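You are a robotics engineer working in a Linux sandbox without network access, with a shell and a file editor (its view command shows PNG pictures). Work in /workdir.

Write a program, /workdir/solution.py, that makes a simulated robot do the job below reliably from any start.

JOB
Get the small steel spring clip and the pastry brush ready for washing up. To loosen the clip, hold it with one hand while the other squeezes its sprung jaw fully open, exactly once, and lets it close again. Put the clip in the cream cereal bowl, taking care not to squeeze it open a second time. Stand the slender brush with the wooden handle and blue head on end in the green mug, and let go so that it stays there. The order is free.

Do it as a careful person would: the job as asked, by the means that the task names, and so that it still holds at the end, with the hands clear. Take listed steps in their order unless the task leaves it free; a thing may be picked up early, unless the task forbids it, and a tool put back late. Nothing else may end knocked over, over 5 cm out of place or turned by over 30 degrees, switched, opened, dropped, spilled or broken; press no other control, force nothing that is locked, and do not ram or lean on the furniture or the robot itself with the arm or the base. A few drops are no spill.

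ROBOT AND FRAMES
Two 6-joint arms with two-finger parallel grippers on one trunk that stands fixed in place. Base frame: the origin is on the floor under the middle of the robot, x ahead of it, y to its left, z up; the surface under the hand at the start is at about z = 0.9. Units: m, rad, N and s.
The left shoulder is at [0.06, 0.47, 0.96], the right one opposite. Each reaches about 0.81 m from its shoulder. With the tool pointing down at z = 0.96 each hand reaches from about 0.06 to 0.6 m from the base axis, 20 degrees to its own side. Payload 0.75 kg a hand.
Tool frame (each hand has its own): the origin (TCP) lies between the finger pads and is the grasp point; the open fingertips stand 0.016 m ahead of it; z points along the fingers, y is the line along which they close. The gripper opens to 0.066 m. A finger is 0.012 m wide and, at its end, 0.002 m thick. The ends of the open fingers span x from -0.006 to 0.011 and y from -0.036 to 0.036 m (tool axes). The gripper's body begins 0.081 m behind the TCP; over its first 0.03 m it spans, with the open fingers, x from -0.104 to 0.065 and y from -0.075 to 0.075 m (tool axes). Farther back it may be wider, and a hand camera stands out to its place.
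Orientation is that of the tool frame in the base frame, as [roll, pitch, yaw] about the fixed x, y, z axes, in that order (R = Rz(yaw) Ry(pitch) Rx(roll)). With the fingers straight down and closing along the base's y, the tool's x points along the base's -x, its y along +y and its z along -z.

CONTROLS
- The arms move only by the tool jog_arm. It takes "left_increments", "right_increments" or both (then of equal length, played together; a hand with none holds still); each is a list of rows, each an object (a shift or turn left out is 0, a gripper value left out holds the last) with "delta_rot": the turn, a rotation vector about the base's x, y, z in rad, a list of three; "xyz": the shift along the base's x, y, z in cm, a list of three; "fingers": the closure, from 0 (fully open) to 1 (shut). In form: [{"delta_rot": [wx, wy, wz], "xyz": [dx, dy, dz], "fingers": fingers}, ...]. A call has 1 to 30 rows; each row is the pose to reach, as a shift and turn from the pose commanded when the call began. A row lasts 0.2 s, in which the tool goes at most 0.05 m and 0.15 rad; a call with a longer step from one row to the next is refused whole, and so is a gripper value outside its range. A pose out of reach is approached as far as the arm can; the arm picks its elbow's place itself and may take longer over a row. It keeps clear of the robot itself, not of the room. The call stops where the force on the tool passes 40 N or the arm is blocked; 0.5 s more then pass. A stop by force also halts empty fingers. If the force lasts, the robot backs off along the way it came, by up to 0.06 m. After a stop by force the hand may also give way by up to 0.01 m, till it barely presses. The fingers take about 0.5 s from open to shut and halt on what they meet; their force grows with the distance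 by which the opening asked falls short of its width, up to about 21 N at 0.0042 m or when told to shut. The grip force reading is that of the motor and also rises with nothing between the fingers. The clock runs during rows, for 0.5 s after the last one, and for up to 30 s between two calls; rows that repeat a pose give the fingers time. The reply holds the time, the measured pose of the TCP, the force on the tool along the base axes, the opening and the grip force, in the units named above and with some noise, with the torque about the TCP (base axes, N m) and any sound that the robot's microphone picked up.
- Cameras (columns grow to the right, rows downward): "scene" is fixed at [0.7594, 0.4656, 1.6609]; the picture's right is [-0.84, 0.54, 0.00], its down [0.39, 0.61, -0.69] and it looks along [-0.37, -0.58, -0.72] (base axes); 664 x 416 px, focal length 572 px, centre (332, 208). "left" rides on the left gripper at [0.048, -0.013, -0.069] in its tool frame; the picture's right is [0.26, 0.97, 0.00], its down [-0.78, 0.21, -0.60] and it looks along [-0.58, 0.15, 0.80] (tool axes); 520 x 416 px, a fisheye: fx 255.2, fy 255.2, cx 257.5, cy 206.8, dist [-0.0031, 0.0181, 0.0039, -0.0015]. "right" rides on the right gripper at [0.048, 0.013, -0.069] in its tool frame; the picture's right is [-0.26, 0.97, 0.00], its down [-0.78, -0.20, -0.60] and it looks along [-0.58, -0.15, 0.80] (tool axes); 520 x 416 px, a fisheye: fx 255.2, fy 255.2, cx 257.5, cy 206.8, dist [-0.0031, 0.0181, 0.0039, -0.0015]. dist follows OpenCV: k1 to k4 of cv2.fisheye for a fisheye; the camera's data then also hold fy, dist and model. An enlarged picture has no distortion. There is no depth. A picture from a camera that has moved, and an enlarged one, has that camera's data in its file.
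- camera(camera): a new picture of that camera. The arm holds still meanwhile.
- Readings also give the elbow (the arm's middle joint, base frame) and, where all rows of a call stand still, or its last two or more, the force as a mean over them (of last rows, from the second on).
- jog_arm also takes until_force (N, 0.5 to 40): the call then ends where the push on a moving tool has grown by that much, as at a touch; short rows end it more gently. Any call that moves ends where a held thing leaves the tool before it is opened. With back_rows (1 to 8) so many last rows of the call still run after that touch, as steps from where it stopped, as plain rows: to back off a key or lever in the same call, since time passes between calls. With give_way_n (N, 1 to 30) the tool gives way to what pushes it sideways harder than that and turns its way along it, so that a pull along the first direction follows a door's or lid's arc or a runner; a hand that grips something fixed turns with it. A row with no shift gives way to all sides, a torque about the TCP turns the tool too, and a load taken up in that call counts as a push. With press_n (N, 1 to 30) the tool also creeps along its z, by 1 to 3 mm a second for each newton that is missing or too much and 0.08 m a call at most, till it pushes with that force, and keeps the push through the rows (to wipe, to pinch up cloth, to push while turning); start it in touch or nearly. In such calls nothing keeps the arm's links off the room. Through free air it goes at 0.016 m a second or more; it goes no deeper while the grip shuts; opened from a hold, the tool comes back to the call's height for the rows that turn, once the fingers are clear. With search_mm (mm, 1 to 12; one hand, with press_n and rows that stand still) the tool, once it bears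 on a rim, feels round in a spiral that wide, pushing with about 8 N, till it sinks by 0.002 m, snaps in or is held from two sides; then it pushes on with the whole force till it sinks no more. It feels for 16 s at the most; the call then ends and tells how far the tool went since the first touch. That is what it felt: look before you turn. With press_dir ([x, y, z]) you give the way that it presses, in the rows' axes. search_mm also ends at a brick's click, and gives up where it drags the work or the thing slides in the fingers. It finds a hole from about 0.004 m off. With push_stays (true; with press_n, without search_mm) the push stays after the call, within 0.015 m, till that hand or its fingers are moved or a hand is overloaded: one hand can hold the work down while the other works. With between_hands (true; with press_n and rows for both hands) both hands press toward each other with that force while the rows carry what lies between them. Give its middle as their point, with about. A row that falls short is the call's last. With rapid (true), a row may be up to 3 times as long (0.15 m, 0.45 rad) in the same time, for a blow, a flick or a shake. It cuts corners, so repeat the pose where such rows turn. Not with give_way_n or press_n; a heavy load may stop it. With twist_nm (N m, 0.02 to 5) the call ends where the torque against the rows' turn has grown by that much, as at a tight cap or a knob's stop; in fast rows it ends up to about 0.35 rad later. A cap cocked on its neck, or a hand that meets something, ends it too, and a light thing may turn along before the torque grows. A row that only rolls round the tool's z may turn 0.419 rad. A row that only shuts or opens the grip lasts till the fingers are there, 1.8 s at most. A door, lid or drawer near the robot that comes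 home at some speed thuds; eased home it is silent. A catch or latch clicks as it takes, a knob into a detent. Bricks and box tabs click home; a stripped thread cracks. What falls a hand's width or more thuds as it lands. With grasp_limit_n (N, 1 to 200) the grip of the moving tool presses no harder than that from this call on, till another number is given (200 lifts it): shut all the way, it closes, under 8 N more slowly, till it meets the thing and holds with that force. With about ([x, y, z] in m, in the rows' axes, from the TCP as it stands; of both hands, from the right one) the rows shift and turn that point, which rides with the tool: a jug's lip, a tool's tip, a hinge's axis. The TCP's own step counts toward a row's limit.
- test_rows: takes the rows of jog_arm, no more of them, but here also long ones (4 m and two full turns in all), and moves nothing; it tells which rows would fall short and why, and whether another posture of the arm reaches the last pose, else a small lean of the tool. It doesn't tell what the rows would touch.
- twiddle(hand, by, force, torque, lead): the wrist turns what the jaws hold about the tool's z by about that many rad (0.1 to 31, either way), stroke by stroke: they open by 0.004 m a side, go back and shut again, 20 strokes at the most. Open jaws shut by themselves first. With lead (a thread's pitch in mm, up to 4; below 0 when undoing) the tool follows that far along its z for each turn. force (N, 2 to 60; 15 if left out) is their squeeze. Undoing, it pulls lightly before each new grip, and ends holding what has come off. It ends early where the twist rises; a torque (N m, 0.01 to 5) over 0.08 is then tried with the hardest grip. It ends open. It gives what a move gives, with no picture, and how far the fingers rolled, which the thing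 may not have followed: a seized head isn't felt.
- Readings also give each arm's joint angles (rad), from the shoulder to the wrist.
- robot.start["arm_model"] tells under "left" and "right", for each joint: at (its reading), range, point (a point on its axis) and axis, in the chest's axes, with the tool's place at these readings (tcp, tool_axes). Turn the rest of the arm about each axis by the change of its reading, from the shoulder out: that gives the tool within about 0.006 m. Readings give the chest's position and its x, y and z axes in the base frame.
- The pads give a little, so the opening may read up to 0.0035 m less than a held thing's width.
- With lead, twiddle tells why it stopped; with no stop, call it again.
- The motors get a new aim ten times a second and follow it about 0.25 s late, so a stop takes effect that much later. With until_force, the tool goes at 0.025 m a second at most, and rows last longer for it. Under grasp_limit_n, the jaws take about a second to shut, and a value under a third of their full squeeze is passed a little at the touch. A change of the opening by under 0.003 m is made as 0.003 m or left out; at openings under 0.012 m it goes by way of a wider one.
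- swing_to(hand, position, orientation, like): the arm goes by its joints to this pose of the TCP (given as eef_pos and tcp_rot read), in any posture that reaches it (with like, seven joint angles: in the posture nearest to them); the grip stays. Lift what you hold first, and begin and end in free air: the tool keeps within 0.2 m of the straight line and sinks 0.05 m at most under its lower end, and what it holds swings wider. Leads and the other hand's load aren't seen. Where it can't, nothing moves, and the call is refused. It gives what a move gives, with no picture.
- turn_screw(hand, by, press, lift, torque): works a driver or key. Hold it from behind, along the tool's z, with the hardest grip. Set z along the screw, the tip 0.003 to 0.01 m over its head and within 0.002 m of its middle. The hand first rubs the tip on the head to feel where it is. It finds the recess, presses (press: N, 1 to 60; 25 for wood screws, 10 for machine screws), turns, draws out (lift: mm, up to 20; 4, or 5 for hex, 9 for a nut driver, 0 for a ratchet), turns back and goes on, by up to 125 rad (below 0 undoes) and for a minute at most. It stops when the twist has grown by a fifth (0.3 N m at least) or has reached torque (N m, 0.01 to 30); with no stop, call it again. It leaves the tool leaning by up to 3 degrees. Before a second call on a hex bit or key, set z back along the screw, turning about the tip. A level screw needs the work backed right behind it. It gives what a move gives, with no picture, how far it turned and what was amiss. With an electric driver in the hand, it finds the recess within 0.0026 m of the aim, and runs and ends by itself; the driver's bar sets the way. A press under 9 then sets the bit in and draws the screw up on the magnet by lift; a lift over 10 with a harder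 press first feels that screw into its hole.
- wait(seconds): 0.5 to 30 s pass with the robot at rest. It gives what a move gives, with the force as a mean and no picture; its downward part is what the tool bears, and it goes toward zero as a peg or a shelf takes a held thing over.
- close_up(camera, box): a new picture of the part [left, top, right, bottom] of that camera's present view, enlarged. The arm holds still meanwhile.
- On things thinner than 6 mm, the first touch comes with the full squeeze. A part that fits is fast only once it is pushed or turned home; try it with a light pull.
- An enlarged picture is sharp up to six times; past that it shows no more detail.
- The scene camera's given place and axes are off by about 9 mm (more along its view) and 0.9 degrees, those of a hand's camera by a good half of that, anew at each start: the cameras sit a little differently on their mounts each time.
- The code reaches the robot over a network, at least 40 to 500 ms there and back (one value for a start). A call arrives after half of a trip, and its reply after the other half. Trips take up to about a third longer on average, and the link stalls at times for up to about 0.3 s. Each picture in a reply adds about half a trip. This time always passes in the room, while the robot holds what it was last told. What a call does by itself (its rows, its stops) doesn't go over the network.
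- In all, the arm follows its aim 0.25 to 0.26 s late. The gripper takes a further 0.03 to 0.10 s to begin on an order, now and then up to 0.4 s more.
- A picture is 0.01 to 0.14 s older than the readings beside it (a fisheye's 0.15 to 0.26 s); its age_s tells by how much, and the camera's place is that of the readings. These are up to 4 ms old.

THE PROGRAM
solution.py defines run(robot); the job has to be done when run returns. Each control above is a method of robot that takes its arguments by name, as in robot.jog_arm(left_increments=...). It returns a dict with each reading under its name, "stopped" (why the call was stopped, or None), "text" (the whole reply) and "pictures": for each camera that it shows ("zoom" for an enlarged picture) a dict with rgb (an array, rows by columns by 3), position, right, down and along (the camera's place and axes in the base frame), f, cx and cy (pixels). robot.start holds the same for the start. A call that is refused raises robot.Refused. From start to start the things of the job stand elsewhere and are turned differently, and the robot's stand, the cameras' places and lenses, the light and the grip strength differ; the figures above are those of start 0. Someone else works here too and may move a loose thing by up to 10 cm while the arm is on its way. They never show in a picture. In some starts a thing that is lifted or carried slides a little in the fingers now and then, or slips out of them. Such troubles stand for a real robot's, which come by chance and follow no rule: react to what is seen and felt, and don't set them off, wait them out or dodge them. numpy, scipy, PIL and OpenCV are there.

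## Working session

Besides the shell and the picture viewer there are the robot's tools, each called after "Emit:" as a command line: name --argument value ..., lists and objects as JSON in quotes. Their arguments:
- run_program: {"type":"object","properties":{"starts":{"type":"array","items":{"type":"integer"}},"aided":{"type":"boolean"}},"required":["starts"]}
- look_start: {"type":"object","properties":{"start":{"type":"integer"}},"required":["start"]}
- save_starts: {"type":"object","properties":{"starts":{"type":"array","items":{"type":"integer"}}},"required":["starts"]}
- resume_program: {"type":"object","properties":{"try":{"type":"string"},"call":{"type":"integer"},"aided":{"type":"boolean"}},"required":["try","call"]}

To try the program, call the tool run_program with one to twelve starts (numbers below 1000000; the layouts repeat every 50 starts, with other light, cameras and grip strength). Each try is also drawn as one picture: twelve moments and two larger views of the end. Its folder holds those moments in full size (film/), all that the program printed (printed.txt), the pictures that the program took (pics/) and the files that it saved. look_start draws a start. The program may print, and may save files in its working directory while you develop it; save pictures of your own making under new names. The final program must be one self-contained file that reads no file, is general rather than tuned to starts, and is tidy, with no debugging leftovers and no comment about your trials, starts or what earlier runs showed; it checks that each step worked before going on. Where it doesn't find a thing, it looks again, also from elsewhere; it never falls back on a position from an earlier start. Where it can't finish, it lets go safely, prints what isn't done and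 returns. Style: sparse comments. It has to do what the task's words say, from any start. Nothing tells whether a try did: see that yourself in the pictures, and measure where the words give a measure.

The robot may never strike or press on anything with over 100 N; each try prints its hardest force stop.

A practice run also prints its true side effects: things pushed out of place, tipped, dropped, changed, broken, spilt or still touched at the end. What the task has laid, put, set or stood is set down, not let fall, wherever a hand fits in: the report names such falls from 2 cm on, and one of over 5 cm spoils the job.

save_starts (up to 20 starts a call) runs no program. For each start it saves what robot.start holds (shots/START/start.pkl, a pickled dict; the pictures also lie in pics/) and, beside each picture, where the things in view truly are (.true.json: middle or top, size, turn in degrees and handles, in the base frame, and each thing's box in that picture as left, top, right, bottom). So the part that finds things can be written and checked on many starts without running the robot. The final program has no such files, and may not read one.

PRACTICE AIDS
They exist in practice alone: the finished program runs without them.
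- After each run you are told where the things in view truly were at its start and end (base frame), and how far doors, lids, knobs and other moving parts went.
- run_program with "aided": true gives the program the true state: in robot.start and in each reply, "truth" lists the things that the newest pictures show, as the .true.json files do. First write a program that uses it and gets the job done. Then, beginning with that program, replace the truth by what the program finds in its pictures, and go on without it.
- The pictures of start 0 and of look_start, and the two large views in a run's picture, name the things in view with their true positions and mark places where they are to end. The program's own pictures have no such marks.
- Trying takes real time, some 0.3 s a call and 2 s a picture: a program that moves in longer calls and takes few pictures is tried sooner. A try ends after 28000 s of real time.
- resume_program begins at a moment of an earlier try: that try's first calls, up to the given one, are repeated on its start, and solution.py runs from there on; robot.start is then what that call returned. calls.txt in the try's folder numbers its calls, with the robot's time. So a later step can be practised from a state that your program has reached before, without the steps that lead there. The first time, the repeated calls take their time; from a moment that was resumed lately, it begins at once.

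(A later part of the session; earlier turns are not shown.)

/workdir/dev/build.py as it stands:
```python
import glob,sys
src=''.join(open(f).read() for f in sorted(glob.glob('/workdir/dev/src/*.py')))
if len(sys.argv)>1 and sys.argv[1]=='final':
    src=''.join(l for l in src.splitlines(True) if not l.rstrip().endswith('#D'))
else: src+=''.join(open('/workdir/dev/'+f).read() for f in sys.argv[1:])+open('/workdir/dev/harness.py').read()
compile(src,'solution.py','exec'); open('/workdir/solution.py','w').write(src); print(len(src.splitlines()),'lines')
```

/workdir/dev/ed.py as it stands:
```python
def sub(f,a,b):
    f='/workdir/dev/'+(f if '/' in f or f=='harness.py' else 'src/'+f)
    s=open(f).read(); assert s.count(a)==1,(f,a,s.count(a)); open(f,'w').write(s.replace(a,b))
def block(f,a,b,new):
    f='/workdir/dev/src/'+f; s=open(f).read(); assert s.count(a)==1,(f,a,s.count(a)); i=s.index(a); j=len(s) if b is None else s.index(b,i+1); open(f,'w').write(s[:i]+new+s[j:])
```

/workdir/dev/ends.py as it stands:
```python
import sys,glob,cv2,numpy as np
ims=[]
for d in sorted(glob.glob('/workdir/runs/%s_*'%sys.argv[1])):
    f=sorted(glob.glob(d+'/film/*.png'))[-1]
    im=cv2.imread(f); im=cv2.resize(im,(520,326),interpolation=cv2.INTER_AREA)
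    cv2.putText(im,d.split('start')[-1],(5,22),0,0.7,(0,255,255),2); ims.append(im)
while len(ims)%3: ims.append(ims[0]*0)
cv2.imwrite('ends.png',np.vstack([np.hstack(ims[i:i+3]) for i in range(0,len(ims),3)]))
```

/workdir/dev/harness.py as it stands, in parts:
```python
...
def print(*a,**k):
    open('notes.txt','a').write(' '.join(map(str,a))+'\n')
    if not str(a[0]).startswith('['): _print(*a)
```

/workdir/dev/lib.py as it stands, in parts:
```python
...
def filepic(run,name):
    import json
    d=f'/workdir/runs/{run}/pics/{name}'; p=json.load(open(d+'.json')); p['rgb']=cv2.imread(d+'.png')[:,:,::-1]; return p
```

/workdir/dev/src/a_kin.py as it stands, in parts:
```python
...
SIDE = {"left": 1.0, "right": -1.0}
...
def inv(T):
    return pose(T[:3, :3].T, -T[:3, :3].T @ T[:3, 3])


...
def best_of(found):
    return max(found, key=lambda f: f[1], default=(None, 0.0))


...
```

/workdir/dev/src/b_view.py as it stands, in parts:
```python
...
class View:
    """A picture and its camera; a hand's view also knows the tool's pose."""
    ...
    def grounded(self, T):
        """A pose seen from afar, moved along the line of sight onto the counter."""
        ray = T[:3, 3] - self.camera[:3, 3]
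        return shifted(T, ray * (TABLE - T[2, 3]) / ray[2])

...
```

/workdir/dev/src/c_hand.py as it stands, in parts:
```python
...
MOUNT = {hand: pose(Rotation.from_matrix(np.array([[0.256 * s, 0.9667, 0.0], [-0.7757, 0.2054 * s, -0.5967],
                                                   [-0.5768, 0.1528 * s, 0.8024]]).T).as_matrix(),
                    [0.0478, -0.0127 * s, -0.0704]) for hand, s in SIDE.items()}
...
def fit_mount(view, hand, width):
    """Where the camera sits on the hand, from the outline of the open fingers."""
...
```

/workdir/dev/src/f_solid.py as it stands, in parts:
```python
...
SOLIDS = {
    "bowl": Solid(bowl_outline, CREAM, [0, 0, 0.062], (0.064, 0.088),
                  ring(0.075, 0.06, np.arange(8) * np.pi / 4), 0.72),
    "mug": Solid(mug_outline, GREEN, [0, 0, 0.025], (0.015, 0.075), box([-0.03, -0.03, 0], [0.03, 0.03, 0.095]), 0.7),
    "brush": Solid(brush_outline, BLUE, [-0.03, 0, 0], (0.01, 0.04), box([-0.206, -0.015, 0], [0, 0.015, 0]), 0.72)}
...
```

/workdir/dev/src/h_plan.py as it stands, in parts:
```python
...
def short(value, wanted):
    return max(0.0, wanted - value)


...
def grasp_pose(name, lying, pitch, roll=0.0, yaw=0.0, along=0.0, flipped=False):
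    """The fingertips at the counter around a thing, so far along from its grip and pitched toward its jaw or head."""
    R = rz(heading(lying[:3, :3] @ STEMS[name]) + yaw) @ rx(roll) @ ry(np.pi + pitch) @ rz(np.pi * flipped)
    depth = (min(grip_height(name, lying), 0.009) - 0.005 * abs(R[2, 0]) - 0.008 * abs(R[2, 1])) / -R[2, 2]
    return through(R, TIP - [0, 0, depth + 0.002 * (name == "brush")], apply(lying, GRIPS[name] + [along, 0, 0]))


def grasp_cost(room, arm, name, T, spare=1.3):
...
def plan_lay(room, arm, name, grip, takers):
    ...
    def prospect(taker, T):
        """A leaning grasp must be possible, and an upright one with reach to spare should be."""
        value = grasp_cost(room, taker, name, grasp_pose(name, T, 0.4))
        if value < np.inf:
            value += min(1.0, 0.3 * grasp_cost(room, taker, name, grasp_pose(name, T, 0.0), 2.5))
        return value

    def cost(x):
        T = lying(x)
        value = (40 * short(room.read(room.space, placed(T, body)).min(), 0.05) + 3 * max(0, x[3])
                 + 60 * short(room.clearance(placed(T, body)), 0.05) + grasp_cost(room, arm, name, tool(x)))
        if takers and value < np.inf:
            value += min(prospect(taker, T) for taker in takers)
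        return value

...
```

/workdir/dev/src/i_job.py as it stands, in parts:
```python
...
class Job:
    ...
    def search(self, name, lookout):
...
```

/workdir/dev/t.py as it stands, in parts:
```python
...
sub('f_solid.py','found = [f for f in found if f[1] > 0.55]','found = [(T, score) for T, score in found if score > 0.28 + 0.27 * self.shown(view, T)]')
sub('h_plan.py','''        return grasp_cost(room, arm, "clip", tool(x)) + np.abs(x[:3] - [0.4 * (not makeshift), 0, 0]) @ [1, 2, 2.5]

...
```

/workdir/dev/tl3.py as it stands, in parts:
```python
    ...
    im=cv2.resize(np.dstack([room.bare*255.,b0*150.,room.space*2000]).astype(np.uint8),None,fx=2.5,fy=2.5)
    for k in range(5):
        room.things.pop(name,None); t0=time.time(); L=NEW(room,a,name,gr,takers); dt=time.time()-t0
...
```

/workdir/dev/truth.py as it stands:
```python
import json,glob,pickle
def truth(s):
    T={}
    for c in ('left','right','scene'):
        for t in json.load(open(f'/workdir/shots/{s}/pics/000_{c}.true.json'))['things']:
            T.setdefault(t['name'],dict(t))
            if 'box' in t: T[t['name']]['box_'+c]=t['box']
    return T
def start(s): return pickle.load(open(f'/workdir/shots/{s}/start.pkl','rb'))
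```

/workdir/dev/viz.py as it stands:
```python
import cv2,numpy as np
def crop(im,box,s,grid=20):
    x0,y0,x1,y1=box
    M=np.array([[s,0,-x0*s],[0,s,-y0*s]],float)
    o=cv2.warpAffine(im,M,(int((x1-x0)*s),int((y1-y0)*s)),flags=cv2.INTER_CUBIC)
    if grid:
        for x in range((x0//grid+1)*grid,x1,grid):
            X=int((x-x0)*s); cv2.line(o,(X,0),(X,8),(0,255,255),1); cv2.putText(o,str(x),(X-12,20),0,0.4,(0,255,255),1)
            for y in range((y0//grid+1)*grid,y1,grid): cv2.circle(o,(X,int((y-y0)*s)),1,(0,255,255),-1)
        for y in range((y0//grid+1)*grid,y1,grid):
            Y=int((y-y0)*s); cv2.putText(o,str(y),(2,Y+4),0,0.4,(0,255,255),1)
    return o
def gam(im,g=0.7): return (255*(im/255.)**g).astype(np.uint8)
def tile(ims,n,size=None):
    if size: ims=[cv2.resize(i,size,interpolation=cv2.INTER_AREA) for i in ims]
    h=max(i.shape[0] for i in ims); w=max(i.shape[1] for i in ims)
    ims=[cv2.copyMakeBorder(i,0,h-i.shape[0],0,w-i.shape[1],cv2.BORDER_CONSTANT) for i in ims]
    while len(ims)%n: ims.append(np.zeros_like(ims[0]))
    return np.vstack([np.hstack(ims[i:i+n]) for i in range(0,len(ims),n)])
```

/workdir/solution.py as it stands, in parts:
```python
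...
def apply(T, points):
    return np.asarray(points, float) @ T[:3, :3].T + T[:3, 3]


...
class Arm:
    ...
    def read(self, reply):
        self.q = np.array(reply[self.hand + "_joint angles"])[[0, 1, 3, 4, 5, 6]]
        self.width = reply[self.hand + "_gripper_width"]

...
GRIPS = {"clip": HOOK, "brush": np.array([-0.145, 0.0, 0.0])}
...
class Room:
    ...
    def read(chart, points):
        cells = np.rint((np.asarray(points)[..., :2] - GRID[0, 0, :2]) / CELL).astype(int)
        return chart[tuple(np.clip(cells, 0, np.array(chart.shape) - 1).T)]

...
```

View /workdir/dev/v.png

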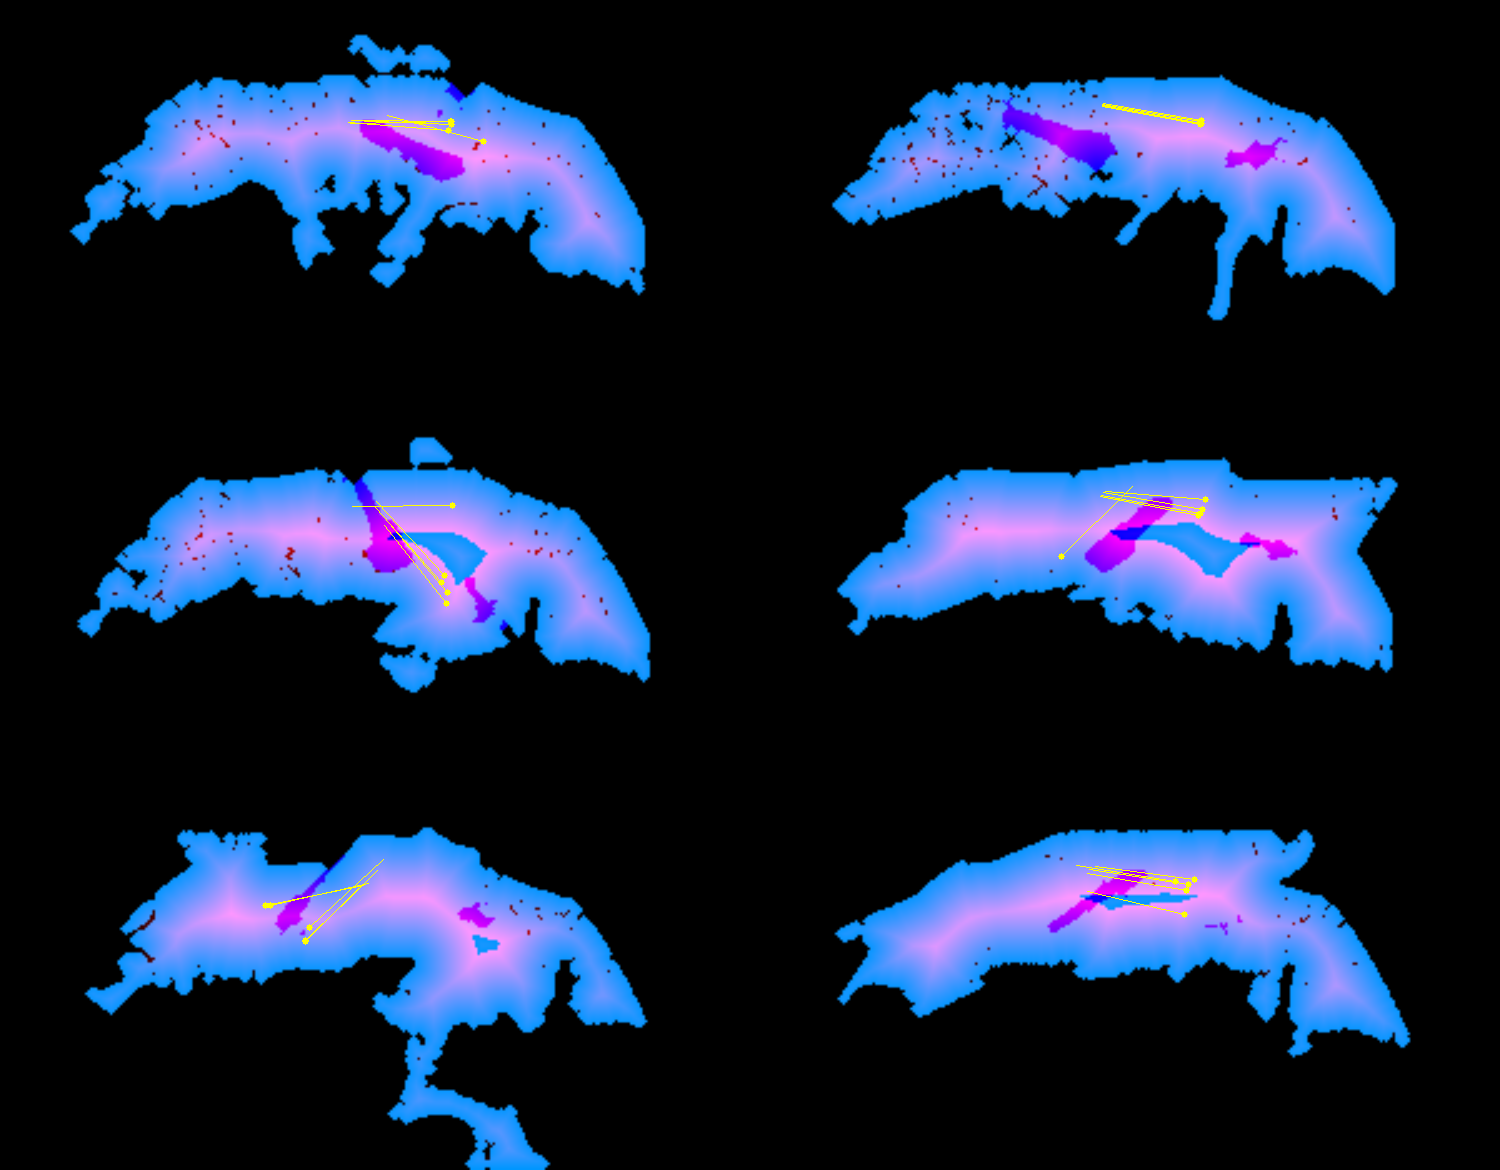

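```bash
cd /workdir/dev && cat > e1.py <<'E'
from ed import *
sub('h_plan.py','''            value += min(1.0, 0.3 * grasp_cost(room, taker, name, grasp_pose(name, T, 0.0), 2.5))
''','''            stretch = short(0.5, np.linalg.norm(apply(T, GRIPS[name]) - taker.kin.shoulder))
            value += min(0.6 + 8 * stretch, 0.3 * grasp_cost(room, taker, name, grasp_pose(name, T, 0.0), 2.5))
''')
sub('h_plan.py','value = (40 * short(room.read(room.space','value = (60 * short(room.read(room.space')
E
python e1.py; sed -i 's/for k in range(5):/for k in range(7 if s in (36,44) else 3):/' tl3.py; export OMP_NUM_THREADS=1 OPENBLAS_NUM_THREADS=1; time timeout 570 python tl3.py; python build.py final; diff final_024.py ../solution.py; awk 'length>120' ../solution.py
```

```text
36 0.8/53(9s) 0.8/61(7s) 0.5/54(8s) 0.5/50(6s) 0.5/57(7s) 0.5/65(6s) 0.5/50(8s)
41 0.3/50(8s) 0.2/50(6s) 0.2/41(7s)
44 0.3/50(6s) 0.2/50(7s) 0.2/50(6s) 0.2/50(6s) 0.3/50(6s) 0.2/50(7s) 0.3/50(8s)
39 0.2/50(8s) 0.2/50(8s) 0.2/50(7s)
 8 -0.0/53(9s) -0.0/50(8s) -0.1/50(8s)
37 0.2/88(10s) 0.2/91(12s) 0.2/96(10s)
1906 lines
1083a1084,1093
>     def footprint(self, name):
>         spots = apply(self.things[name], BODIES[name][::3, :3])
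>         return cdist(GRID.reshape(-1, 3)[:, :2], spots[:, :2]).min(1).reshape(self.bare.shape) < 0.035
> 
>     def vacate(self, name):
>         """Returns where a thing lay. That place is now bare, as far as bare counter surrounds it."""
>         self.bare |= self.footprint(name) & ndimage.binary_closing(self.bare, iterations=9)
>         self.refresh()
>         return self.things.pop(name)
> 
1088,1089c1098
<             spots = apply(self.things[name], BODIES[name][::3, :3])
<             low |= cdist(GRID.reshape(-1, 3)[:, :2], spots[:, :2]).min(1).reshape(low.shape) < 0.035
---
>             low |= self.footprint(name)
1336c1345
<         T = pose(rot(x[3] * np.cross(UP, T[:3, 2])) @ T[:3, :3], T[:3, 3])
---
>         T = pose(rot(max(0, x[3]) * np.cross(UP, T[:3, 2])) @ T[:3, :3], T[:3, 3])
1339a1349,1356
>     def prospect(taker, T):
>         """A leaning grasp must be possible, and an upright one with reach to spare should be."""
>         value = grasp_cost(room, taker, name, grasp_pose(name, T, 0.4))
>         if value < np.inf:
>             stretch = short(0.5, np.linalg.norm(apply(T, GRIPS[name]) - taker.kin.shoulder))
>             value += min(0.6 + 8 * stretch, 0.3 * grasp_cost(room, taker, name, grasp_pose(name, T, 0.0), 2.5))
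>         return value
> 
1342c1359
<         value = (40 * short(room.read(room.space, placed(T, body)).min(), 0.05) + 3 * x[3]
---
>         value = (60 * short(room.read(room.space, placed(T, body)).min(), 0.05) + 3 * max(0, x[3])
1345c1362
<             value += min(grasp_cost(room, taker, name, grasp_pose(name, T, 0.4)) for taker in takers)
---
>             value += min(prospect(taker, T) for taker in takers)
1348c1365,1366
<     x, _ = cheapest(cost, [0.3, -0.4, -np.pi, 0], [0.5, 0.4, np.pi, 1], 900, 400)
---
>     aside = 0.2 if takers and arm not in takers else 0.4  # both arms reach only the middle
>     x, _ = cheapest(cost, [0.3, -aside, -np.pi, -1], [0.5, aside, np.pi, 1], 1200, 400)
1579c1597
<         lying = self.things.pop(name)
---
>         lying = self.room.vacate(name)
real	5m54.964s
user	5m42.687s
sys	0m12.394s
```

Emit:
run_program --starts '[6236,6286,6315,6372,6426,6494,6543,6598,6649,6664,6720,6755]'

```text
start 6236: the program ran to its end; ended at 421 s after 152 calls; force stops 0; side effects: none; picture: runs/026_start6236/film.png
truly, at the start (base frame, m): wire hanging clip middle [0.315, 0.166, 0.906], turned -143.0 degrees; clip jaw middle [0.3, 0.185, 0.925], turned to -20.0 degrees (shut -20.0, open 24.0); used cereal bowl middle [0.653, 0.164, 0.934], turned 63.0 degrees; oil brush middle [0.407, 0.075, 0.906], turned 64.0 degrees; dial middle [0.615, -0.51, 0.948], turned to 0.0 degrees (shut 0.0, open 355.0); kitchen timer middle [0.615, -0.51, 0.917], turned -90.0 degrees; burnt milk pan middle [0.615, -0.3, 0.949], turned -82.0 degrees
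truly, at the end (base frame, m): wire hanging clip middle [0.668, 0.166, 0.926], turned 165.0 degrees; used cereal bowl middle [0.653, 0.164, 0.934], turned 63.0 degrees; oil brush middle [0.601, 0.006, 1.005], turned -115.0 degrees; dial middle [0.615, -0.51, 0.948], turned to 0.0 degrees (shut 0.0, open 355.0); kitchen timer middle [0.615, -0.51, 0.917], turned -90.0 degrees
truly, parts that move: clip jaw turns from -20 (shut) to 24 (open) degrees: -20 at the start, -20 to 24 on the way, -20 at the end; dial turns from 0 (shut) to 355 (open) degrees: 0 at the start, 0 to 0 on the way, 0 at the end; cutlery unit drawer slides from 0 (shut) to 565 (open) mm: 0 at the start, 0 to 0 on the way, 0 at the end
Done.

start 6286: the program ran to its end; ended at 339 s after 118 calls; force stops 0; side effects: none; picture: runs/026_start6286/film.png
truly, at the start (base frame, m): wire hanging clip middle [0.315, 0.166, 0.906], turned -143.0 degrees; clip jaw middle [0.3, 0.185, 0.925], turned to -20.0 degrees (shut -20.0, open 24.0); used cereal bowl middle [0.653, 0.164, 0.934], turned 63.0 degrees; oil brush middle [0.407, 0.075, 0.906], turned 64.0 degrees; dial middle [0.615, -0.51, 0.948], turned to 0.0 degrees (shut 0.0, open 355.0); kitchen timer middle [0.615, -0.51, 0.917], turned -90.0 degrees; used teaspoon middle [0.61, 0.31, 0.907], turned -10.0 degrees; burnt milk pan middle [0.615, -0.3, 0.949], turned -82.0 degrees; used mug middle [0.569, -0.028, 0.947], turned -169.0 degrees
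truly, at the end (base frame, m): wire hanging clip middle [0.66, 0.171, 0.924], turned -177.0 degrees; clip jaw middle [0.632, 0.163, 0.915], turned to -20.0 degrees (shut -20.0, open 24.0); used cereal bowl middle [0.653, 0.164, 0.934], turned 63.0 degrees; oil brush middle [0.62, -0.019, 1.006], turned -168.0 degrees; mug top [0.587, -0.025, 0.907], turned -169.0 degrees; dial middle [0.615, -0.51, 0.948], turned to 0.0 degrees (shut 0.0, open 355.0); kitchen timer middle [0.615, -0.51, 0.917], turned -90.0 degrees
truly, parts that move: clip jaw turns from -20 (shut) to 24 (open) degrees: -20 at the start, -20 to 24 on the way, -20 at the end; dial turns from 0 (shut) to 355 (open) degrees: 0 at the start, 0 to 0 on the way, 0 at the end; cutlery unit drawer slides from 0 (shut) to 565 (open) mm: 0 at the start, 0 to 0 on the way, 0 at the end
Setback: the clip lies otherwise than expected.
Done.

start 6315: the program ran to its end; ended at 494 s after 159 calls; force stops 0; side effects: none; picture: runs/026_start6315/film.png
truly, at the start (base frame, m): wire hanging clip middle [0.52, 0.064, 0.906], turned -135.0 degrees; clip jaw middle [0.502, 0.081, 0.925], turned to -20.0 degrees (shut -20.0, open 24.0); used cereal bowl middle [0.618, 0.09, 0.934], turned -100.0 degrees; oil brush middle [0.411, -0.103, 0.906], turned -67.0 degrees; mug top [0.562, -0.136, 0.907], turned 0.0 degrees; used mug middle [0.58, -0.136, 0.947], turned 0.0 degrees
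truly, at the end (base frame, m): wire hanging clip middle [0.719, 0.09, 0.923], turned 25.0 degrees; clip jaw middle [0.711, 0.061, 0.918], turned to -20.0 degrees (shut -20.0, open 24.0); used cereal bowl middle [0.71, 0.09, 0.934], turned -99.0 degrees; oil brush middle [0.584, -0.114, 0.998], turned -139.0 degrees; mug top [0.562, -0.136, 0.907], turned 0.0 degrees; dial middle [0.615, -0.56, 0.948], turned to 0.0 degrees (shut 0.0, open 355.0); burnt milk pan middle [0.615, -0.35, 0.949], turned -82.0 degrees; kitchen timer middle [0.615, -0.56, 0.917], turned -90.0 degrees
truly, parts that move: clip jaw turns from -20 (shut) to 24 (open) degrees: -20 at the start, -20 to 24 on the way, -20 at the end; dial turns from 0 (shut) to 355 (open) degrees: 0 at the start, 0 to 0 on the way, 0 at the end; cutlery unit drawer slides from 0 (shut) to 565 (open) mm: 0 at the start, 0 to 0 on the way, 0 at the end
Setback: the clip lies otherwise than expected.
Setback: the bowl stands otherwise than expected.
Done.

start 6372: the program ran to its end; ended at 431 s after 141 calls; force stops 0; side effects: none; picture: runs/026_start6372/film.png
truly, at the start (base frame, m): wire hanging clip middle [0.505, 0.104, 0.906], turned -127.0 degrees; clip jaw middle [0.486, 0.118, 0.925], turned to -20.0 degrees (shut -20.0, open 24.0); used cereal bowl middle [0.608, 0.181, 0.934], turned -101.0 degrees; oil brush middle [0.399, -0.037, 0.906], turned -72.0 degrees; used mug middle [0.535, -0.075, 0.947], turned 110.0 degrees; burnt milk pan middle [0.565, -0.3, 0.949], turned -82.0 degrees; used teaspoon middle [0.56, 0.31, 0.907], turned -10.0 degrees
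truly, at the end (base frame, m): wire hanging clip middle [0.635, 0.125, 0.924], turned 162.0 degrees; clip jaw middle [0.605, 0.128, 0.915], turned to -20.0 degrees (shut -20.0, open 24.0); used cereal bowl middle [0.625, 0.122, 0.934], turned -98.0 degrees; oil brush middle [0.554, -0.061, 1.003], turned -113.0 degrees; mug top [0.541, -0.092, 0.907], turned 110.0 degrees; dial middle [0.565, -0.51, 0.948], turned to 0.0 degrees (shut 0.0, open 355.0); kitchen timer middle [0.565, -0.51, 0.917], turned -90.0 degrees; burnt milk pan middle [0.565, -0.3, 0.949], turned -82.0 degrees; used teaspoon middle [0.56, 0.31, 0.907], turned -10.0 degrees; kettle lid middle [0.644, -0.697, 1.115], turned to -0.0 degrees (shut 0.0, open 82.0)
truly, parts that move: clip jaw turns from -20 (shut) to 24 (open) degrees: -20 at the start, -20 to 24 on the way, -20 at the end; dial turns from 0 (shut) to 355 (open) degrees: 0 at the start, 0 to 0 on the way, 0 at the end; kettle lid turns from 0 (shut) to 82 (open) degrees: -0 at the start, -0 to -0 on the way, -0 at the end; cutlery unit drawer slides from 0 (shut) to 565 (open) mm: 0 at the start, 0 to 0 on the way, 0 at the end
Done.

start 6426: the program ran to its end; ended at 391 s after 128 calls; force stops 0; side effects: none; picture: runs/026_start6426/film.png
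truly, at the start (base frame, m): wire hanging clip middle [0.481, 0.113, 0.906], turned -121.0 degrees; clip jaw middle [0.46, 0.125, 0.925], turned to -20.0 degrees (shut -20.0, open 24.0); used cereal bowl middle [0.669, 0.066, 0.934], turned 113.0 degrees; oil brush middle [0.343, 0.021, 0.906], turned 90.0 degrees; mug top [0.479, -0.065, 0.907], turned 8.0 degrees; used mug middle [0.497, -0.062, 0.947], turned 8.0 degrees; used teaspoon middle [0.56, 0.26, 0.907], turned -10.0 degrees; burnt milk pan middle [0.565, -0.35, 0.949], turned -82.0 degrees; cutlery unit drawer middle [0.498, 0.17, 0.777], slid to 0.0 (shut 0.0, open 0.565)
truly, at the end (base frame, m): wire hanging clip middle [0.677, 0.063, 0.923], turned 3.0 degrees; clip jaw middle [0.655, 0.042, 0.917], turned to -20.0 degrees (shut -20.0, open 24.0); used cereal bowl middle [0.669, 0.066, 0.934], turned 113.0 degrees; oil brush middle [0.51, -0.066, 1.0], turned -168.0 degrees; mug top [0.479, -0.065, 0.907], turned 8.0 degrees; dial middle [0.565, -0.56, 0.948], turned to 0.0 degrees (shut 0.0, open 355.0); kitchen timer middle [0.565, -0.56, 0.917], turned -90.0 degrees; burnt milk pan middle [0.565, -0.35, 0.949], turned -82.0 degrees
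truly, parts that move: clip jaw turns from -20 (shut) to 24 (open) degrees: -20 at the start, -20 to 24 on the way, -20 at the end; cutlery unit drawer slides from 0 (shut) to 565 (open) mm: 0 at the start, 0 to 0 on the way, 0 at the end; dial turns from 0 (shut) to 355 (open) degrees: 0 at the start, 0 to 0 on the way, 0 at the end
Setback: the fingers missed the brush.
Done.

start 6494: the program ran to its end; ended at 335 s after 121 calls; force stops 0; side effects: none; picture: runs/026_start6494/film.png
truly, at the start (base frame, m): wire hanging clip middle [0.532, 0.211, 0.906], turned 114.0 degrees; clip jaw middle [0.554, 0.222, 0.925], turned to -20.0 degrees (shut -20.0, open 24.0); used cereal bowl middle [0.718, 0.177, 0.934], turned 161.0 degrees; oil brush middle [0.372, -0.005, 0.906], turned 26.0 degrees; dial middle [0.615, -0.51, 0.948], turned to 0.0 degrees (shut 0.0, open 355.0); kitchen timer middle [0.615, -0.51, 0.917], turned -90.0 degrees; burnt milk pan middle [0.615, -0.3, 0.949], turned -82.0 degrees; used mug middle [0.584, -0.066, 0.947], turned -84.0 degrees
truly, at the end (base frame, m): wire hanging clip middle [0.696, 0.176, 0.928], turned -1.0 degrees; clip jaw middle [0.723, 0.18, 0.915], turned to -20.0 degrees (shut -20.0, open 24.0); used cereal bowl middle [0.718, 0.177, 0.934], turned 161.0 degrees; oil brush middle [0.597, -0.018, 1.003], turned -116.0 degrees; mug top [0.582, -0.048, 0.907], turned -84.0 degrees; dial middle [0.615, -0.51, 0.948], turned to 0.0 degrees (shut 0.0, open 355.0); kitchen timer middle [0.615, -0.51, 0.917], turned -90.0 degrees
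truly, parts that move: clip jaw turns from -20 (shut) to 24 (open) degrees: -20 at the start, -20 to 24 on the way, -20 at the end; dial turns from 0 (shut) to 355 (open) degrees: 0 at the start, 0 to 0 on the way, 0 at the end; cutlery unit drawer slides from 0 (shut) to 565 (open) mm: 0 at the start, 0 to 0 on the way, 0 at the end
Done.

start 6543: the program ran to its end; ended at 374 s after 135 calls; force stops 0; side effects: none; picture: runs/026_start6543/film.png
truly, at the start (base frame, m): wire hanging clip middle [0.573, 0.123, 0.906], turned -34.0 degrees; clip jaw middle [0.56, 0.102, 0.925], turned to -20.0 degrees (shut -20.0, open 24.0); used cereal bowl middle [0.681, 0.116, 0.934], turned -106.0 degrees; oil brush middle [0.381, 0.011, 0.906], turned 171.0 degrees; used mug middle [0.534, -0.115, 0.947], turned -129.0 degrees; burnt milk pan middle [0.615, -0.35, 0.949], turned -82.0 degrees
truly, at the end (base frame, m): wire hanging clip middle [0.681, 0.117, 0.941], turned -24.0 degrees; clip jaw middle [0.678, 0.12, 0.91], turned to -20.0 degrees (shut -20.0, open 24.0); used cereal bowl middle [0.681, 0.116, 0.934], turned -106.0 degrees; oil brush middle [0.579, -0.105, 1.007], turned 175.0 degrees; mug top [0.545, -0.101, 0.907], turned -129.0 degrees; dial middle [0.615, -0.56, 0.948], turned to 0.0 degrees (shut 0.0, open 355.0); burnt milk pan middle [0.615, -0.35, 0.949], turned -82.0 degrees; kitchen timer middle [0.615, -0.56, 0.917], turned -90.0 degrees
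truly, parts that move: clip jaw turns from -20 (shut) to 24 (open) degrees: -20 at the start, -20 to 24 on the way, -20 at the end; dial turns from 0 (shut) to 355 (open) degrees: 0 at the start, 0 to 0 on the way, 0 at the end; cutlery unit drawer slides from 0 (shut) to 565 (open) mm: 0 at the start, 0 to 0 on the way, 0 at the end
Done.

start 6598: the program ran to its end; ended at 340 s after 114 calls; force stops 0; side effects: none; picture: runs/026_start6598/film.png
truly, at the start (base frame, m): wire hanging clip middle [0.27, 0.052, 0.906], turned 141.0 degrees; clip jaw middle [0.285, 0.071, 0.925], turned to -20.0 degrees (shut -20.0, open 24.0); used cereal bowl middle [0.634, 0.113, 0.934], turned 23.0 degrees; oil brush middle [0.289, -0.147, 0.906], turned -95.0 degrees; used mug middle [0.517, -0.095, 0.947], turned 74.0 degrees; burnt milk pan middle [0.565, -0.35, 0.949], turned -82.0 degrees; used teaspoon middle [0.56, 0.26, 0.907], turned -10.0 degrees; cutlery unit drawer middle [0.498, 0.17, 0.777], slid to 0.0 (shut 0.0, open 0.565)
truly, at the end (base frame, m): wire hanging clip middle [0.643, 0.118, 0.924], turned 170.0 degrees; clip jaw middle [0.614, 0.117, 0.915], turned to -20.0 degrees (shut -20.0, open 24.0); used cereal bowl middle [0.634, 0.113, 0.934], turned 23.0 degrees; oil brush middle [0.53, -0.088, 0.998], turned -130.0 degrees; mug top [0.512, -0.112, 0.907], turned 74.0 degrees; dial middle [0.565, -0.56, 0.948], turned to 0.0 degrees (shut 0.0, open 355.0); kitchen timer middle [0.565, -0.56, 0.917], turned -90.0 degrees; burnt milk pan middle [0.565, -0.35, 0.949], turned -82.0 degrees
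truly, parts that move: clip jaw turns from -20 (shut) to 24 (open) degrees: -20 at the start, -20 to 24 on the way, -20 at the end; cutlery unit drawer slides from 0 (shut) to 565 (open) mm: 0 at the start, 0 to 0 on the way, 0 at the end; dial turns from 0 (shut) to 355 (open) degrees: 0 at the start, 0 to 0 on the way, 0 at the end
Done.

start 6649: the program ran to its end; ended at 308 s after 113 calls; force stops 0; side effects: none; picture: runs/026_start6649/film.png
truly, at the start (base frame, m): wire hanging clip middle [0.428, 0.007, 0.906], turned 23.0 degrees; clip jaw middle [0.438, -0.015, 0.925], turned to -20.0 degrees (shut -20.0, open 24.0); used cereal bowl middle [0.626, 0.077, 0.934], turned -166.0 degrees; oil brush middle [0.318, -0.205, 0.906], turned 92.0 degrees; used mug middle [0.499, -0.129, 0.947], turned -145.0 degrees; burnt milk pan middle [0.565, -0.4, 0.949], turned -82.0 degrees; used teaspoon middle [0.56, 0.21, 0.907], turned -10.0 degrees; sponge middle [0.665, -0.165, 0.916]; cutlery unit drawer middle [0.498, 0.12, 0.777], slid to 0.0 (shut 0.0, open 0.565)
truly, at the end (base frame, m): wire hanging clip middle [0.637, 0.079, 0.923], turned 161.0 degrees; clip jaw middle [0.607, 0.082, 0.915], turned to -20.0 degrees (shut -20.0, open 24.0); used cereal bowl middle [0.627, 0.078, 0.934], turned -165.0 degrees; oil brush middle [0.54, -0.096, 1.006], turned -142.0 degrees; mug top [0.514, -0.118, 0.907], turned -145.0 degrees; burnt milk pan middle [0.565, -0.4, 0.949], turned -82.0 degrees; dial middle [0.565, -0.61, 0.948], turned to 0.0 degrees (shut 0.0, open 355.0); kitchen timer middle [0.565, -0.61, 0.917], turned -90.0 degrees
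truly, parts that move: clip jaw turns from -20 (shut) to 24 (open) degrees: -20 at the start, -20 to 24 on the way, -20 at the end; cutlery unit drawer slides from 0 (shut) to 565 (open) mm: 0 at the start, 0 to 0 on the way, 0 at the end; dial turns from 0 (shut) to 355 (open) degrees: 0 at the start, 0 to 0 on the way, 0 at the end
Done.

start 6664: the program ran to its end; ended at 331 s after 116 calls; force stops 0; side effects: none; picture: runs/026_start6664/film.png
truly, at the start (base frame, m): wire hanging clip middle [0.44, 0.04, 0.906], turned 171.0 degrees; clip jaw middle [0.443, 0.064, 0.925], turned to -20.0 degrees (shut -20.0, open 24.0); used cereal bowl middle [0.656, -0.116, 0.934], turned 154.0 degrees; oil brush middle [0.332, -0.315, 0.906], turned -10.0 degrees; used mug middle [0.533, -0.298, 0.947], turned 62.0 degrees; used teaspoon middle [0.56, 0.06, 0.907], turned -10.0 degrees; cutlery unit drawer middle [0.498, -0.03, 0.777], slid to 0.0 (shut 0.0, open 0.565)
truly, at the end (base frame, m): wire hanging clip middle [0.662, -0.113, 0.941], turned 8.0 degrees; clip jaw middle [0.659, -0.112, 0.91], turned to -20.0 degrees (shut -20.0, open 24.0); used cereal bowl middle [0.656, -0.116, 0.934], turned 153.0 degrees; oil brush middle [0.549, -0.291, 1.007], turned -140.0 degrees; mug top [0.525, -0.314, 0.907], turned 62.0 degrees; used mug middle [0.533, -0.298, 0.947], turned 62.0 degrees; burnt milk pan middle [0.565, -0.55, 0.949], turned -82.0 degrees
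truly, parts that move: clip jaw turns from -20 (shut) to 24 (open) degrees: -20 at the start, -20 to 24 on the way, -20 at the end; cutlery unit drawer slides from 0 (shut) to 565 (open) mm: 0 at the start, 0 to 0 on the way, 0 at the end
Done.

start 6720: the program ran to its end; ended at 322 s after 116 calls; force stops 0; side effects: none; picture: runs/026_start6720/film.png
truly, at the start (base frame, m): wire hanging clip middle [0.516, 0.224, 0.906], turned 124.0 degrees; clip jaw middle [0.536, 0.239, 0.925], turned to -20.0 degrees (shut -20.0, open 24.0); used cereal bowl middle [0.663, 0.167, 0.934], turned 169.0 degrees; oil brush middle [0.398, 0.031, 0.906], turned -16.0 degrees; dial middle [0.565, -0.51, 0.948], turned to 0.0 degrees (shut 0.0, open 355.0); kitchen timer middle [0.565, -0.51, 0.917], turned -90.0 degrees; used mug middle [0.507, -0.08, 0.947], turned 0.0 degrees; used teaspoon middle [0.56, 0.31, 0.907], turned -10.0 degrees; burnt milk pan middle [0.565, -0.3, 0.949], turned -82.0 degrees; kettle lid middle [0.644, -0.697, 1.115], turned to -0.0 degrees (shut 0.0, open 82.0); cutlery unit drawer middle [0.498, 0.22, 0.777], slid to 0.0 (shut 0.0, open 0.565)
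truly, at the end (base frame, m): wire hanging clip middle [0.677, 0.171, 0.925], turned 169.0 degrees; clip jaw middle [0.648, 0.17, 0.915], turned to -20.0 degrees (shut -20.0, open 24.0); used cereal bowl middle [0.665, 0.168, 0.934], turned 172.0 degrees; oil brush middle [0.515, -0.059, 1.004], turned -138.0 degrees; mug top [0.489, -0.08, 0.907], turned 0.0 degrees; dial middle [0.565, -0.51, 0.948], turned to 0.0 degrees (shut 0.0, open 355.0); kitchen timer middle [0.565, -0.51, 0.917], turned -90.0 degrees; burnt milk pan middle [0.565, -0.3, 0.949], turned -82.0 degrees; used teaspoon middle [0.56, 0.31, 0.907], turned -10.0 degrees; kettle lid middle [0.644, -0.697, 1.115], turned to -0.0 degrees (shut 0.0, open 82.0)
truly, parts that move: clip jaw turns from -20 (shut) to 24 (open) degrees: -20 at the start, -20 to 24 on the way, -20 at the end; dial turns from 0 (shut) to 355 (open) degrees: 0 at the start, 0 to 0 on the way, 0 at the end; kettle lid turns from 0 (shut) to 82 (open) degrees: -0 at the start, -0 to -0 on the way, -0 at the end; cutlery unit drawer slides from 0 (shut) to 565 (open) mm: 0 at the start, 0 to 0 on the way, 0 at the end
Done.

start 6755: the program ran to its end; ended at 290 s after 106 calls; force stops 0; side effects: none; picture: runs/026_start6755/film.png
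truly, at the start (base frame, m): wire hanging clip middle [0.406, 0.227, 0.906], turned -86.0 degrees; clip jaw middle [0.382, 0.225, 0.925], turned to -20.0 degrees (shut -20.0, open 24.0); used cereal bowl middle [0.607, 0.177, 0.934], turned -2.0 degrees; oil brush middle [0.382, 0.01, 0.906], turned -78.0 degrees; mug top [0.515, -0.008, 0.907], turned 175.0 degrees; dial middle [0.565, -0.51, 0.948], turned to 0.0 degrees (shut 0.0, open 355.0); kitchen timer middle [0.565, -0.51, 0.917], turned -90.0 degrees; used mug middle [0.497, -0.007, 0.947], turned 175.0 degrees; used teaspoon middle [0.56, 0.31, 0.907], turned -10.0 degrees; burnt milk pan middle [0.565, -0.3, 0.949], turned -82.0 degrees; kettle lid middle [0.644, -0.697, 1.115], turned to -0.0 degrees (shut 0.0, open 82.0); cutlery unit drawer middle [0.498, 0.22, 0.777], slid to 0.0 (shut 0.0, open 0.565)
truly, at the end (base frame, m): wire hanging clip middle [0.617, 0.182, 0.919], turned -38.0 degrees; clip jaw middle [0.601, 0.16, 0.935], turned to -20.0 degrees (shut -20.0, open 24.0); used cereal bowl middle [0.607, 0.177, 0.934], turned -2.0 degrees; oil brush middle [0.546, -0.022, 1.004], turned 156.0 degrees; mug top [0.515, -0.008, 0.907], turned 176.0 degrees; dial middle [0.565, -0.51, 0.948], turned to 0.0 degrees (shut 0.0, open 355.0); kitchen timer middle [0.565, -0.51, 0.917], turned -90.0 degrees; burnt milk pan middle [0.565, -0.3, 0.949], turned -82.0 degrees; used teaspoon middle [0.56, 0.31, 0.907], turned -10.0 degrees; kettle lid middle [0.644, -0.697, 1.115], turned to -0.0 degrees (shut 0.0, open 82.0)
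truly, parts that move: clip jaw turns from -20 (shut) to 24 (open) degrees: -20 at the start, -20 to 24 on the way, -20 at the end; dial turns from 0 (shut) to 355 (open) degrees: 0 at the start, 0 to 0 on the way, 0 at the end; kettle lid turns from 0 (shut) to 82 (open) degrees: -0 at the start, -0 to -0 on the way, -0 at the end; cutlery unit drawer slides from 0 (shut) to 565 (open) mm: 0 at the start, 0 to 0 on the way, 0 at the end
Done.
```

View /workdir/runs/026_start6315/film.png

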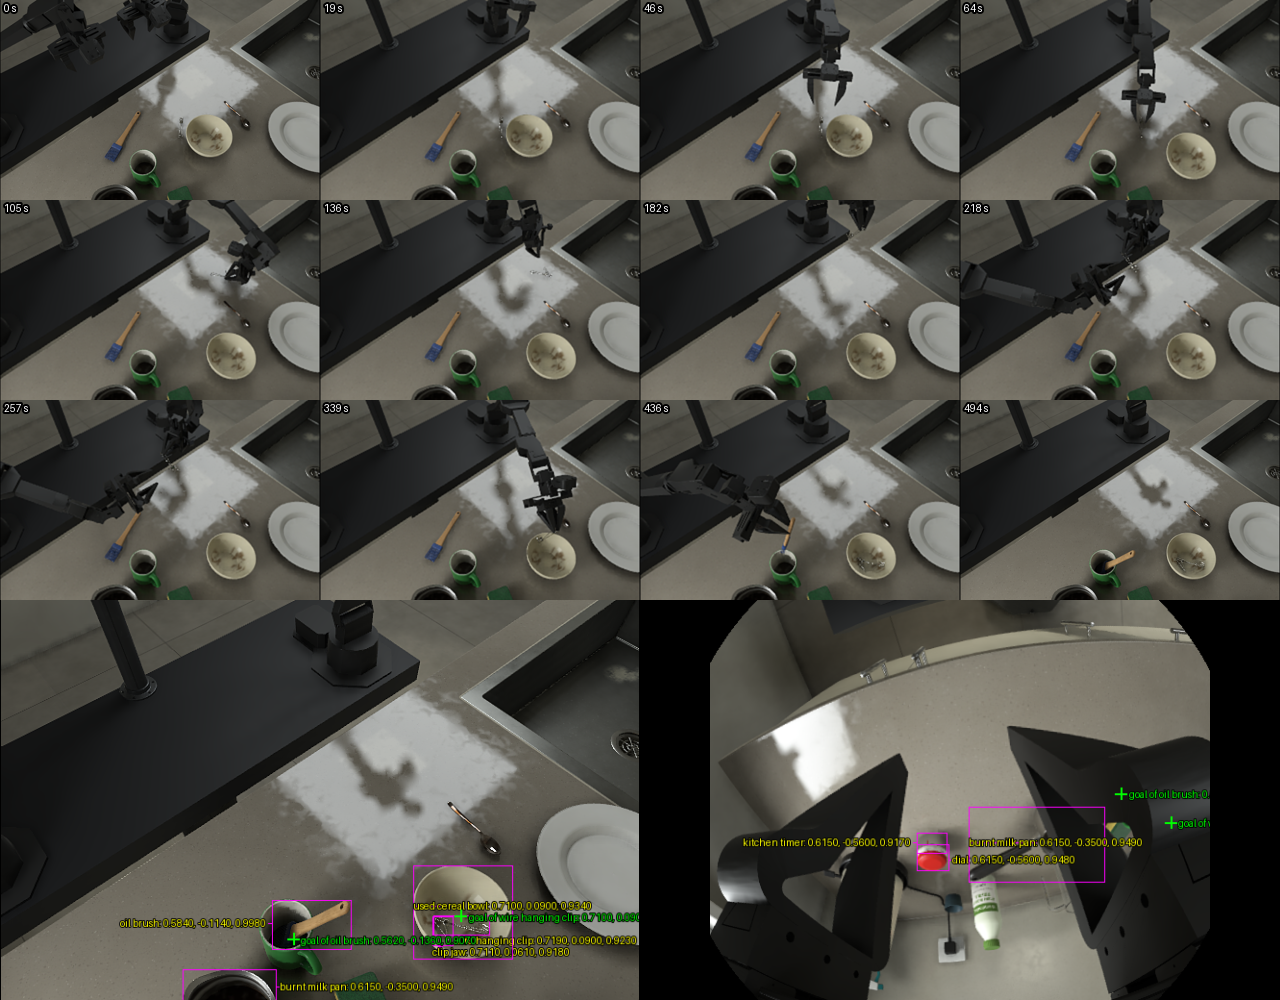

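View /workdir/runs/026_start6372/film.png

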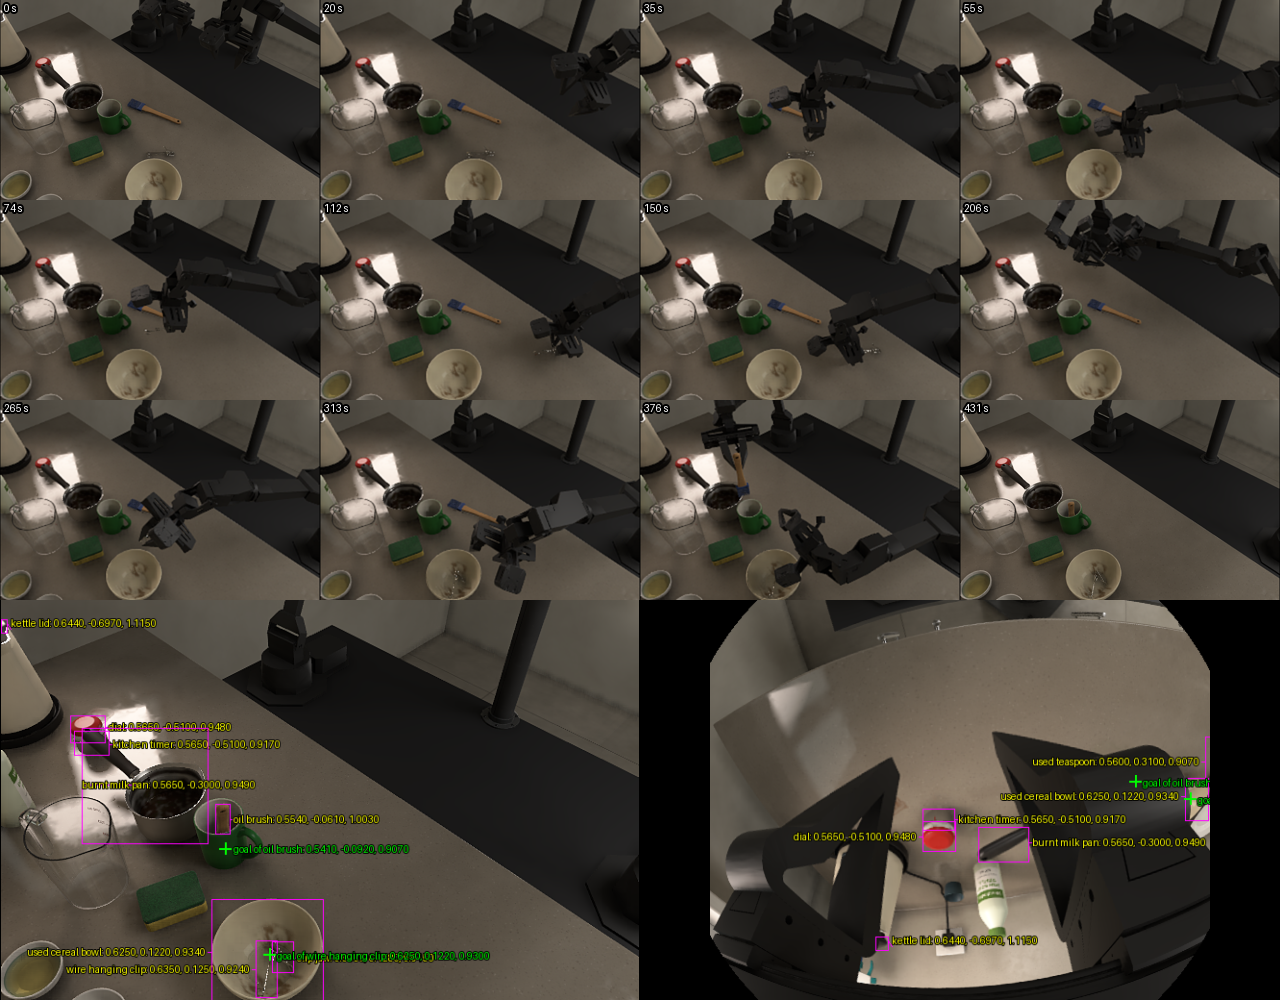

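```bash
cd /workdir/dev && python ends.py 026; cat > bw.py <<'E'
from lib import *
import os,json
for run,a,b in (('026_start6315',(0.618,0.09),(0.71,0.09)),('026_start6372',(0.608,0.181),(0.625,0.122))):
    M={h:fit_mount(View(filepic(run,'000_'+h)),h,0.0659)[0] for h in SIDE}; print(run)
    for f in sorted(glob.glob(f'/workdir/runs/{run}/pics/*.png')):
        n=os.path.basename(f)[:-4]
        if 'zoom' in n or int(n[:3])>150: continue
        v=View(filepic(run,n)); t=None
        if 'scene' not in n: t=v.tool=v.camera@inv(MOUNT[n[4:]]); v.camera=t@M[n[4:]]
        T,s=best_of(SOLIDS['bowl'].search(v,[np.eye(3)],np.array([*p,0.962]),0.03,0.015) for p in (a,b))
        print(' ',n,'tool',None if t is None else t[:3,3],'bowl',v.grounded(T)[:2,3] if s>0.4 else '-', '%.2f'%s)
E
export OMP_NUM_THREADS=1; python bw.py
```

```text
026_start6315
  000_left tool [0.27 0.1  1.15] bowl [0.65 0.11] 1.00
  000_right tool [ 0.27 -0.11  1.15] bowl - 0.38
  000_scene tool None bowl [0.62 0.07] 0.82
  001_scene tool None bowl [0.62 0.07] 0.81
  005_right tool [ 0.34 -0.25  1.13] bowl [0.6  0.09] 0.44
  009_left tool [0.34 0.24 1.13] bowl [0.63 0.11] 0.98
  010_scene tool None bowl [0.62 0.07] 0.82
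  017_left tool [0.5  0.07 1.03] bowl [0.63 0.09] 0.89
  051_left tool [0.41 0.33 1.04] bowl [0.72 0.08] 0.55
  055_left tool [0.42 0.35 1.04] bowl [0.72 0.08] 0.44
  112_left tool [0.54 0.09 1.06] bowl [0.72 0.1 ] 0.79
  116_left tool [0.64 0.14 1.13] bowl [0.72 0.09] 0.63
  123_left tool [0.68 0.12 1.07] bowl [0.71 0.09] 0.71
  131_left tool [0.62 0.12 1.05] bowl [0.72 0.09] 1.00
  137_right tool [ 0.37 -0.08  1.02] bowl - 0.38
  138_right tool [ 0.37 -0.08  1.02] bowl - 0.39
  143_right tool [ 0.38 -0.06  0.96] bowl - 0.13
  146_right tool [ 0.39 -0.06  0.93] bowl - 0.20
026_start6372
  000_left tool [0.26 0.12 1.15] bowl [0.63 0.19] 1.00
  000_right tool [ 0.28 -0.08  1.15] bowl - 0.26
  000_scene tool None bowl [0.61 0.19] 0.88
  001_scene tool None bowl [0.61 0.19] 0.87
  005_right tool [ 0.35 -0.25  1.13] bowl - 0.34
  009_left tool [0.34 0.25 1.14] bowl [0.62 0.18] 0.82
  010_scene tool None bowl [0.61 0.19] 0.87
  016_left tool [0.49 0.11 1.04] bowl [0.61 0.18] 0.83
  053_left tool [0.38 0.22 1.03] bowl [0.63 0.12] 0.78
  102_left tool [0.61 0.18 1.08] bowl [0.62 0.12] 0.84
  109_left tool [0.62 0.17 1.02] bowl [0.62 0.12] 0.69
  119_left tool [0.57 0.18 1.07] bowl [0.62 0.12] 0.97
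  125_right tool [ 0.33 -0.05  1.03] bowl [0.62 0.1 ] 0.48
  126_right tool [ 0.33 -0.05  1.03] bowl [0.62 0.1 ] 0.47
  130_right tool [ 0.38 -0.02  0.96] bowl - 0.34
  132_right tool [ 0.38 -0.01  0.93] bowl - 0.32
  139_right tool [ 0.36 -0.04  1.03] bowl [0.63 0.1 ] 0.54
  143_left tool [0.54 0.09 1.1 ] bowl [0.62 0.12] 0.69
  144_left tool [0.54 0.09 1.1 ] bowl [0.62 0.12] 0.68
```

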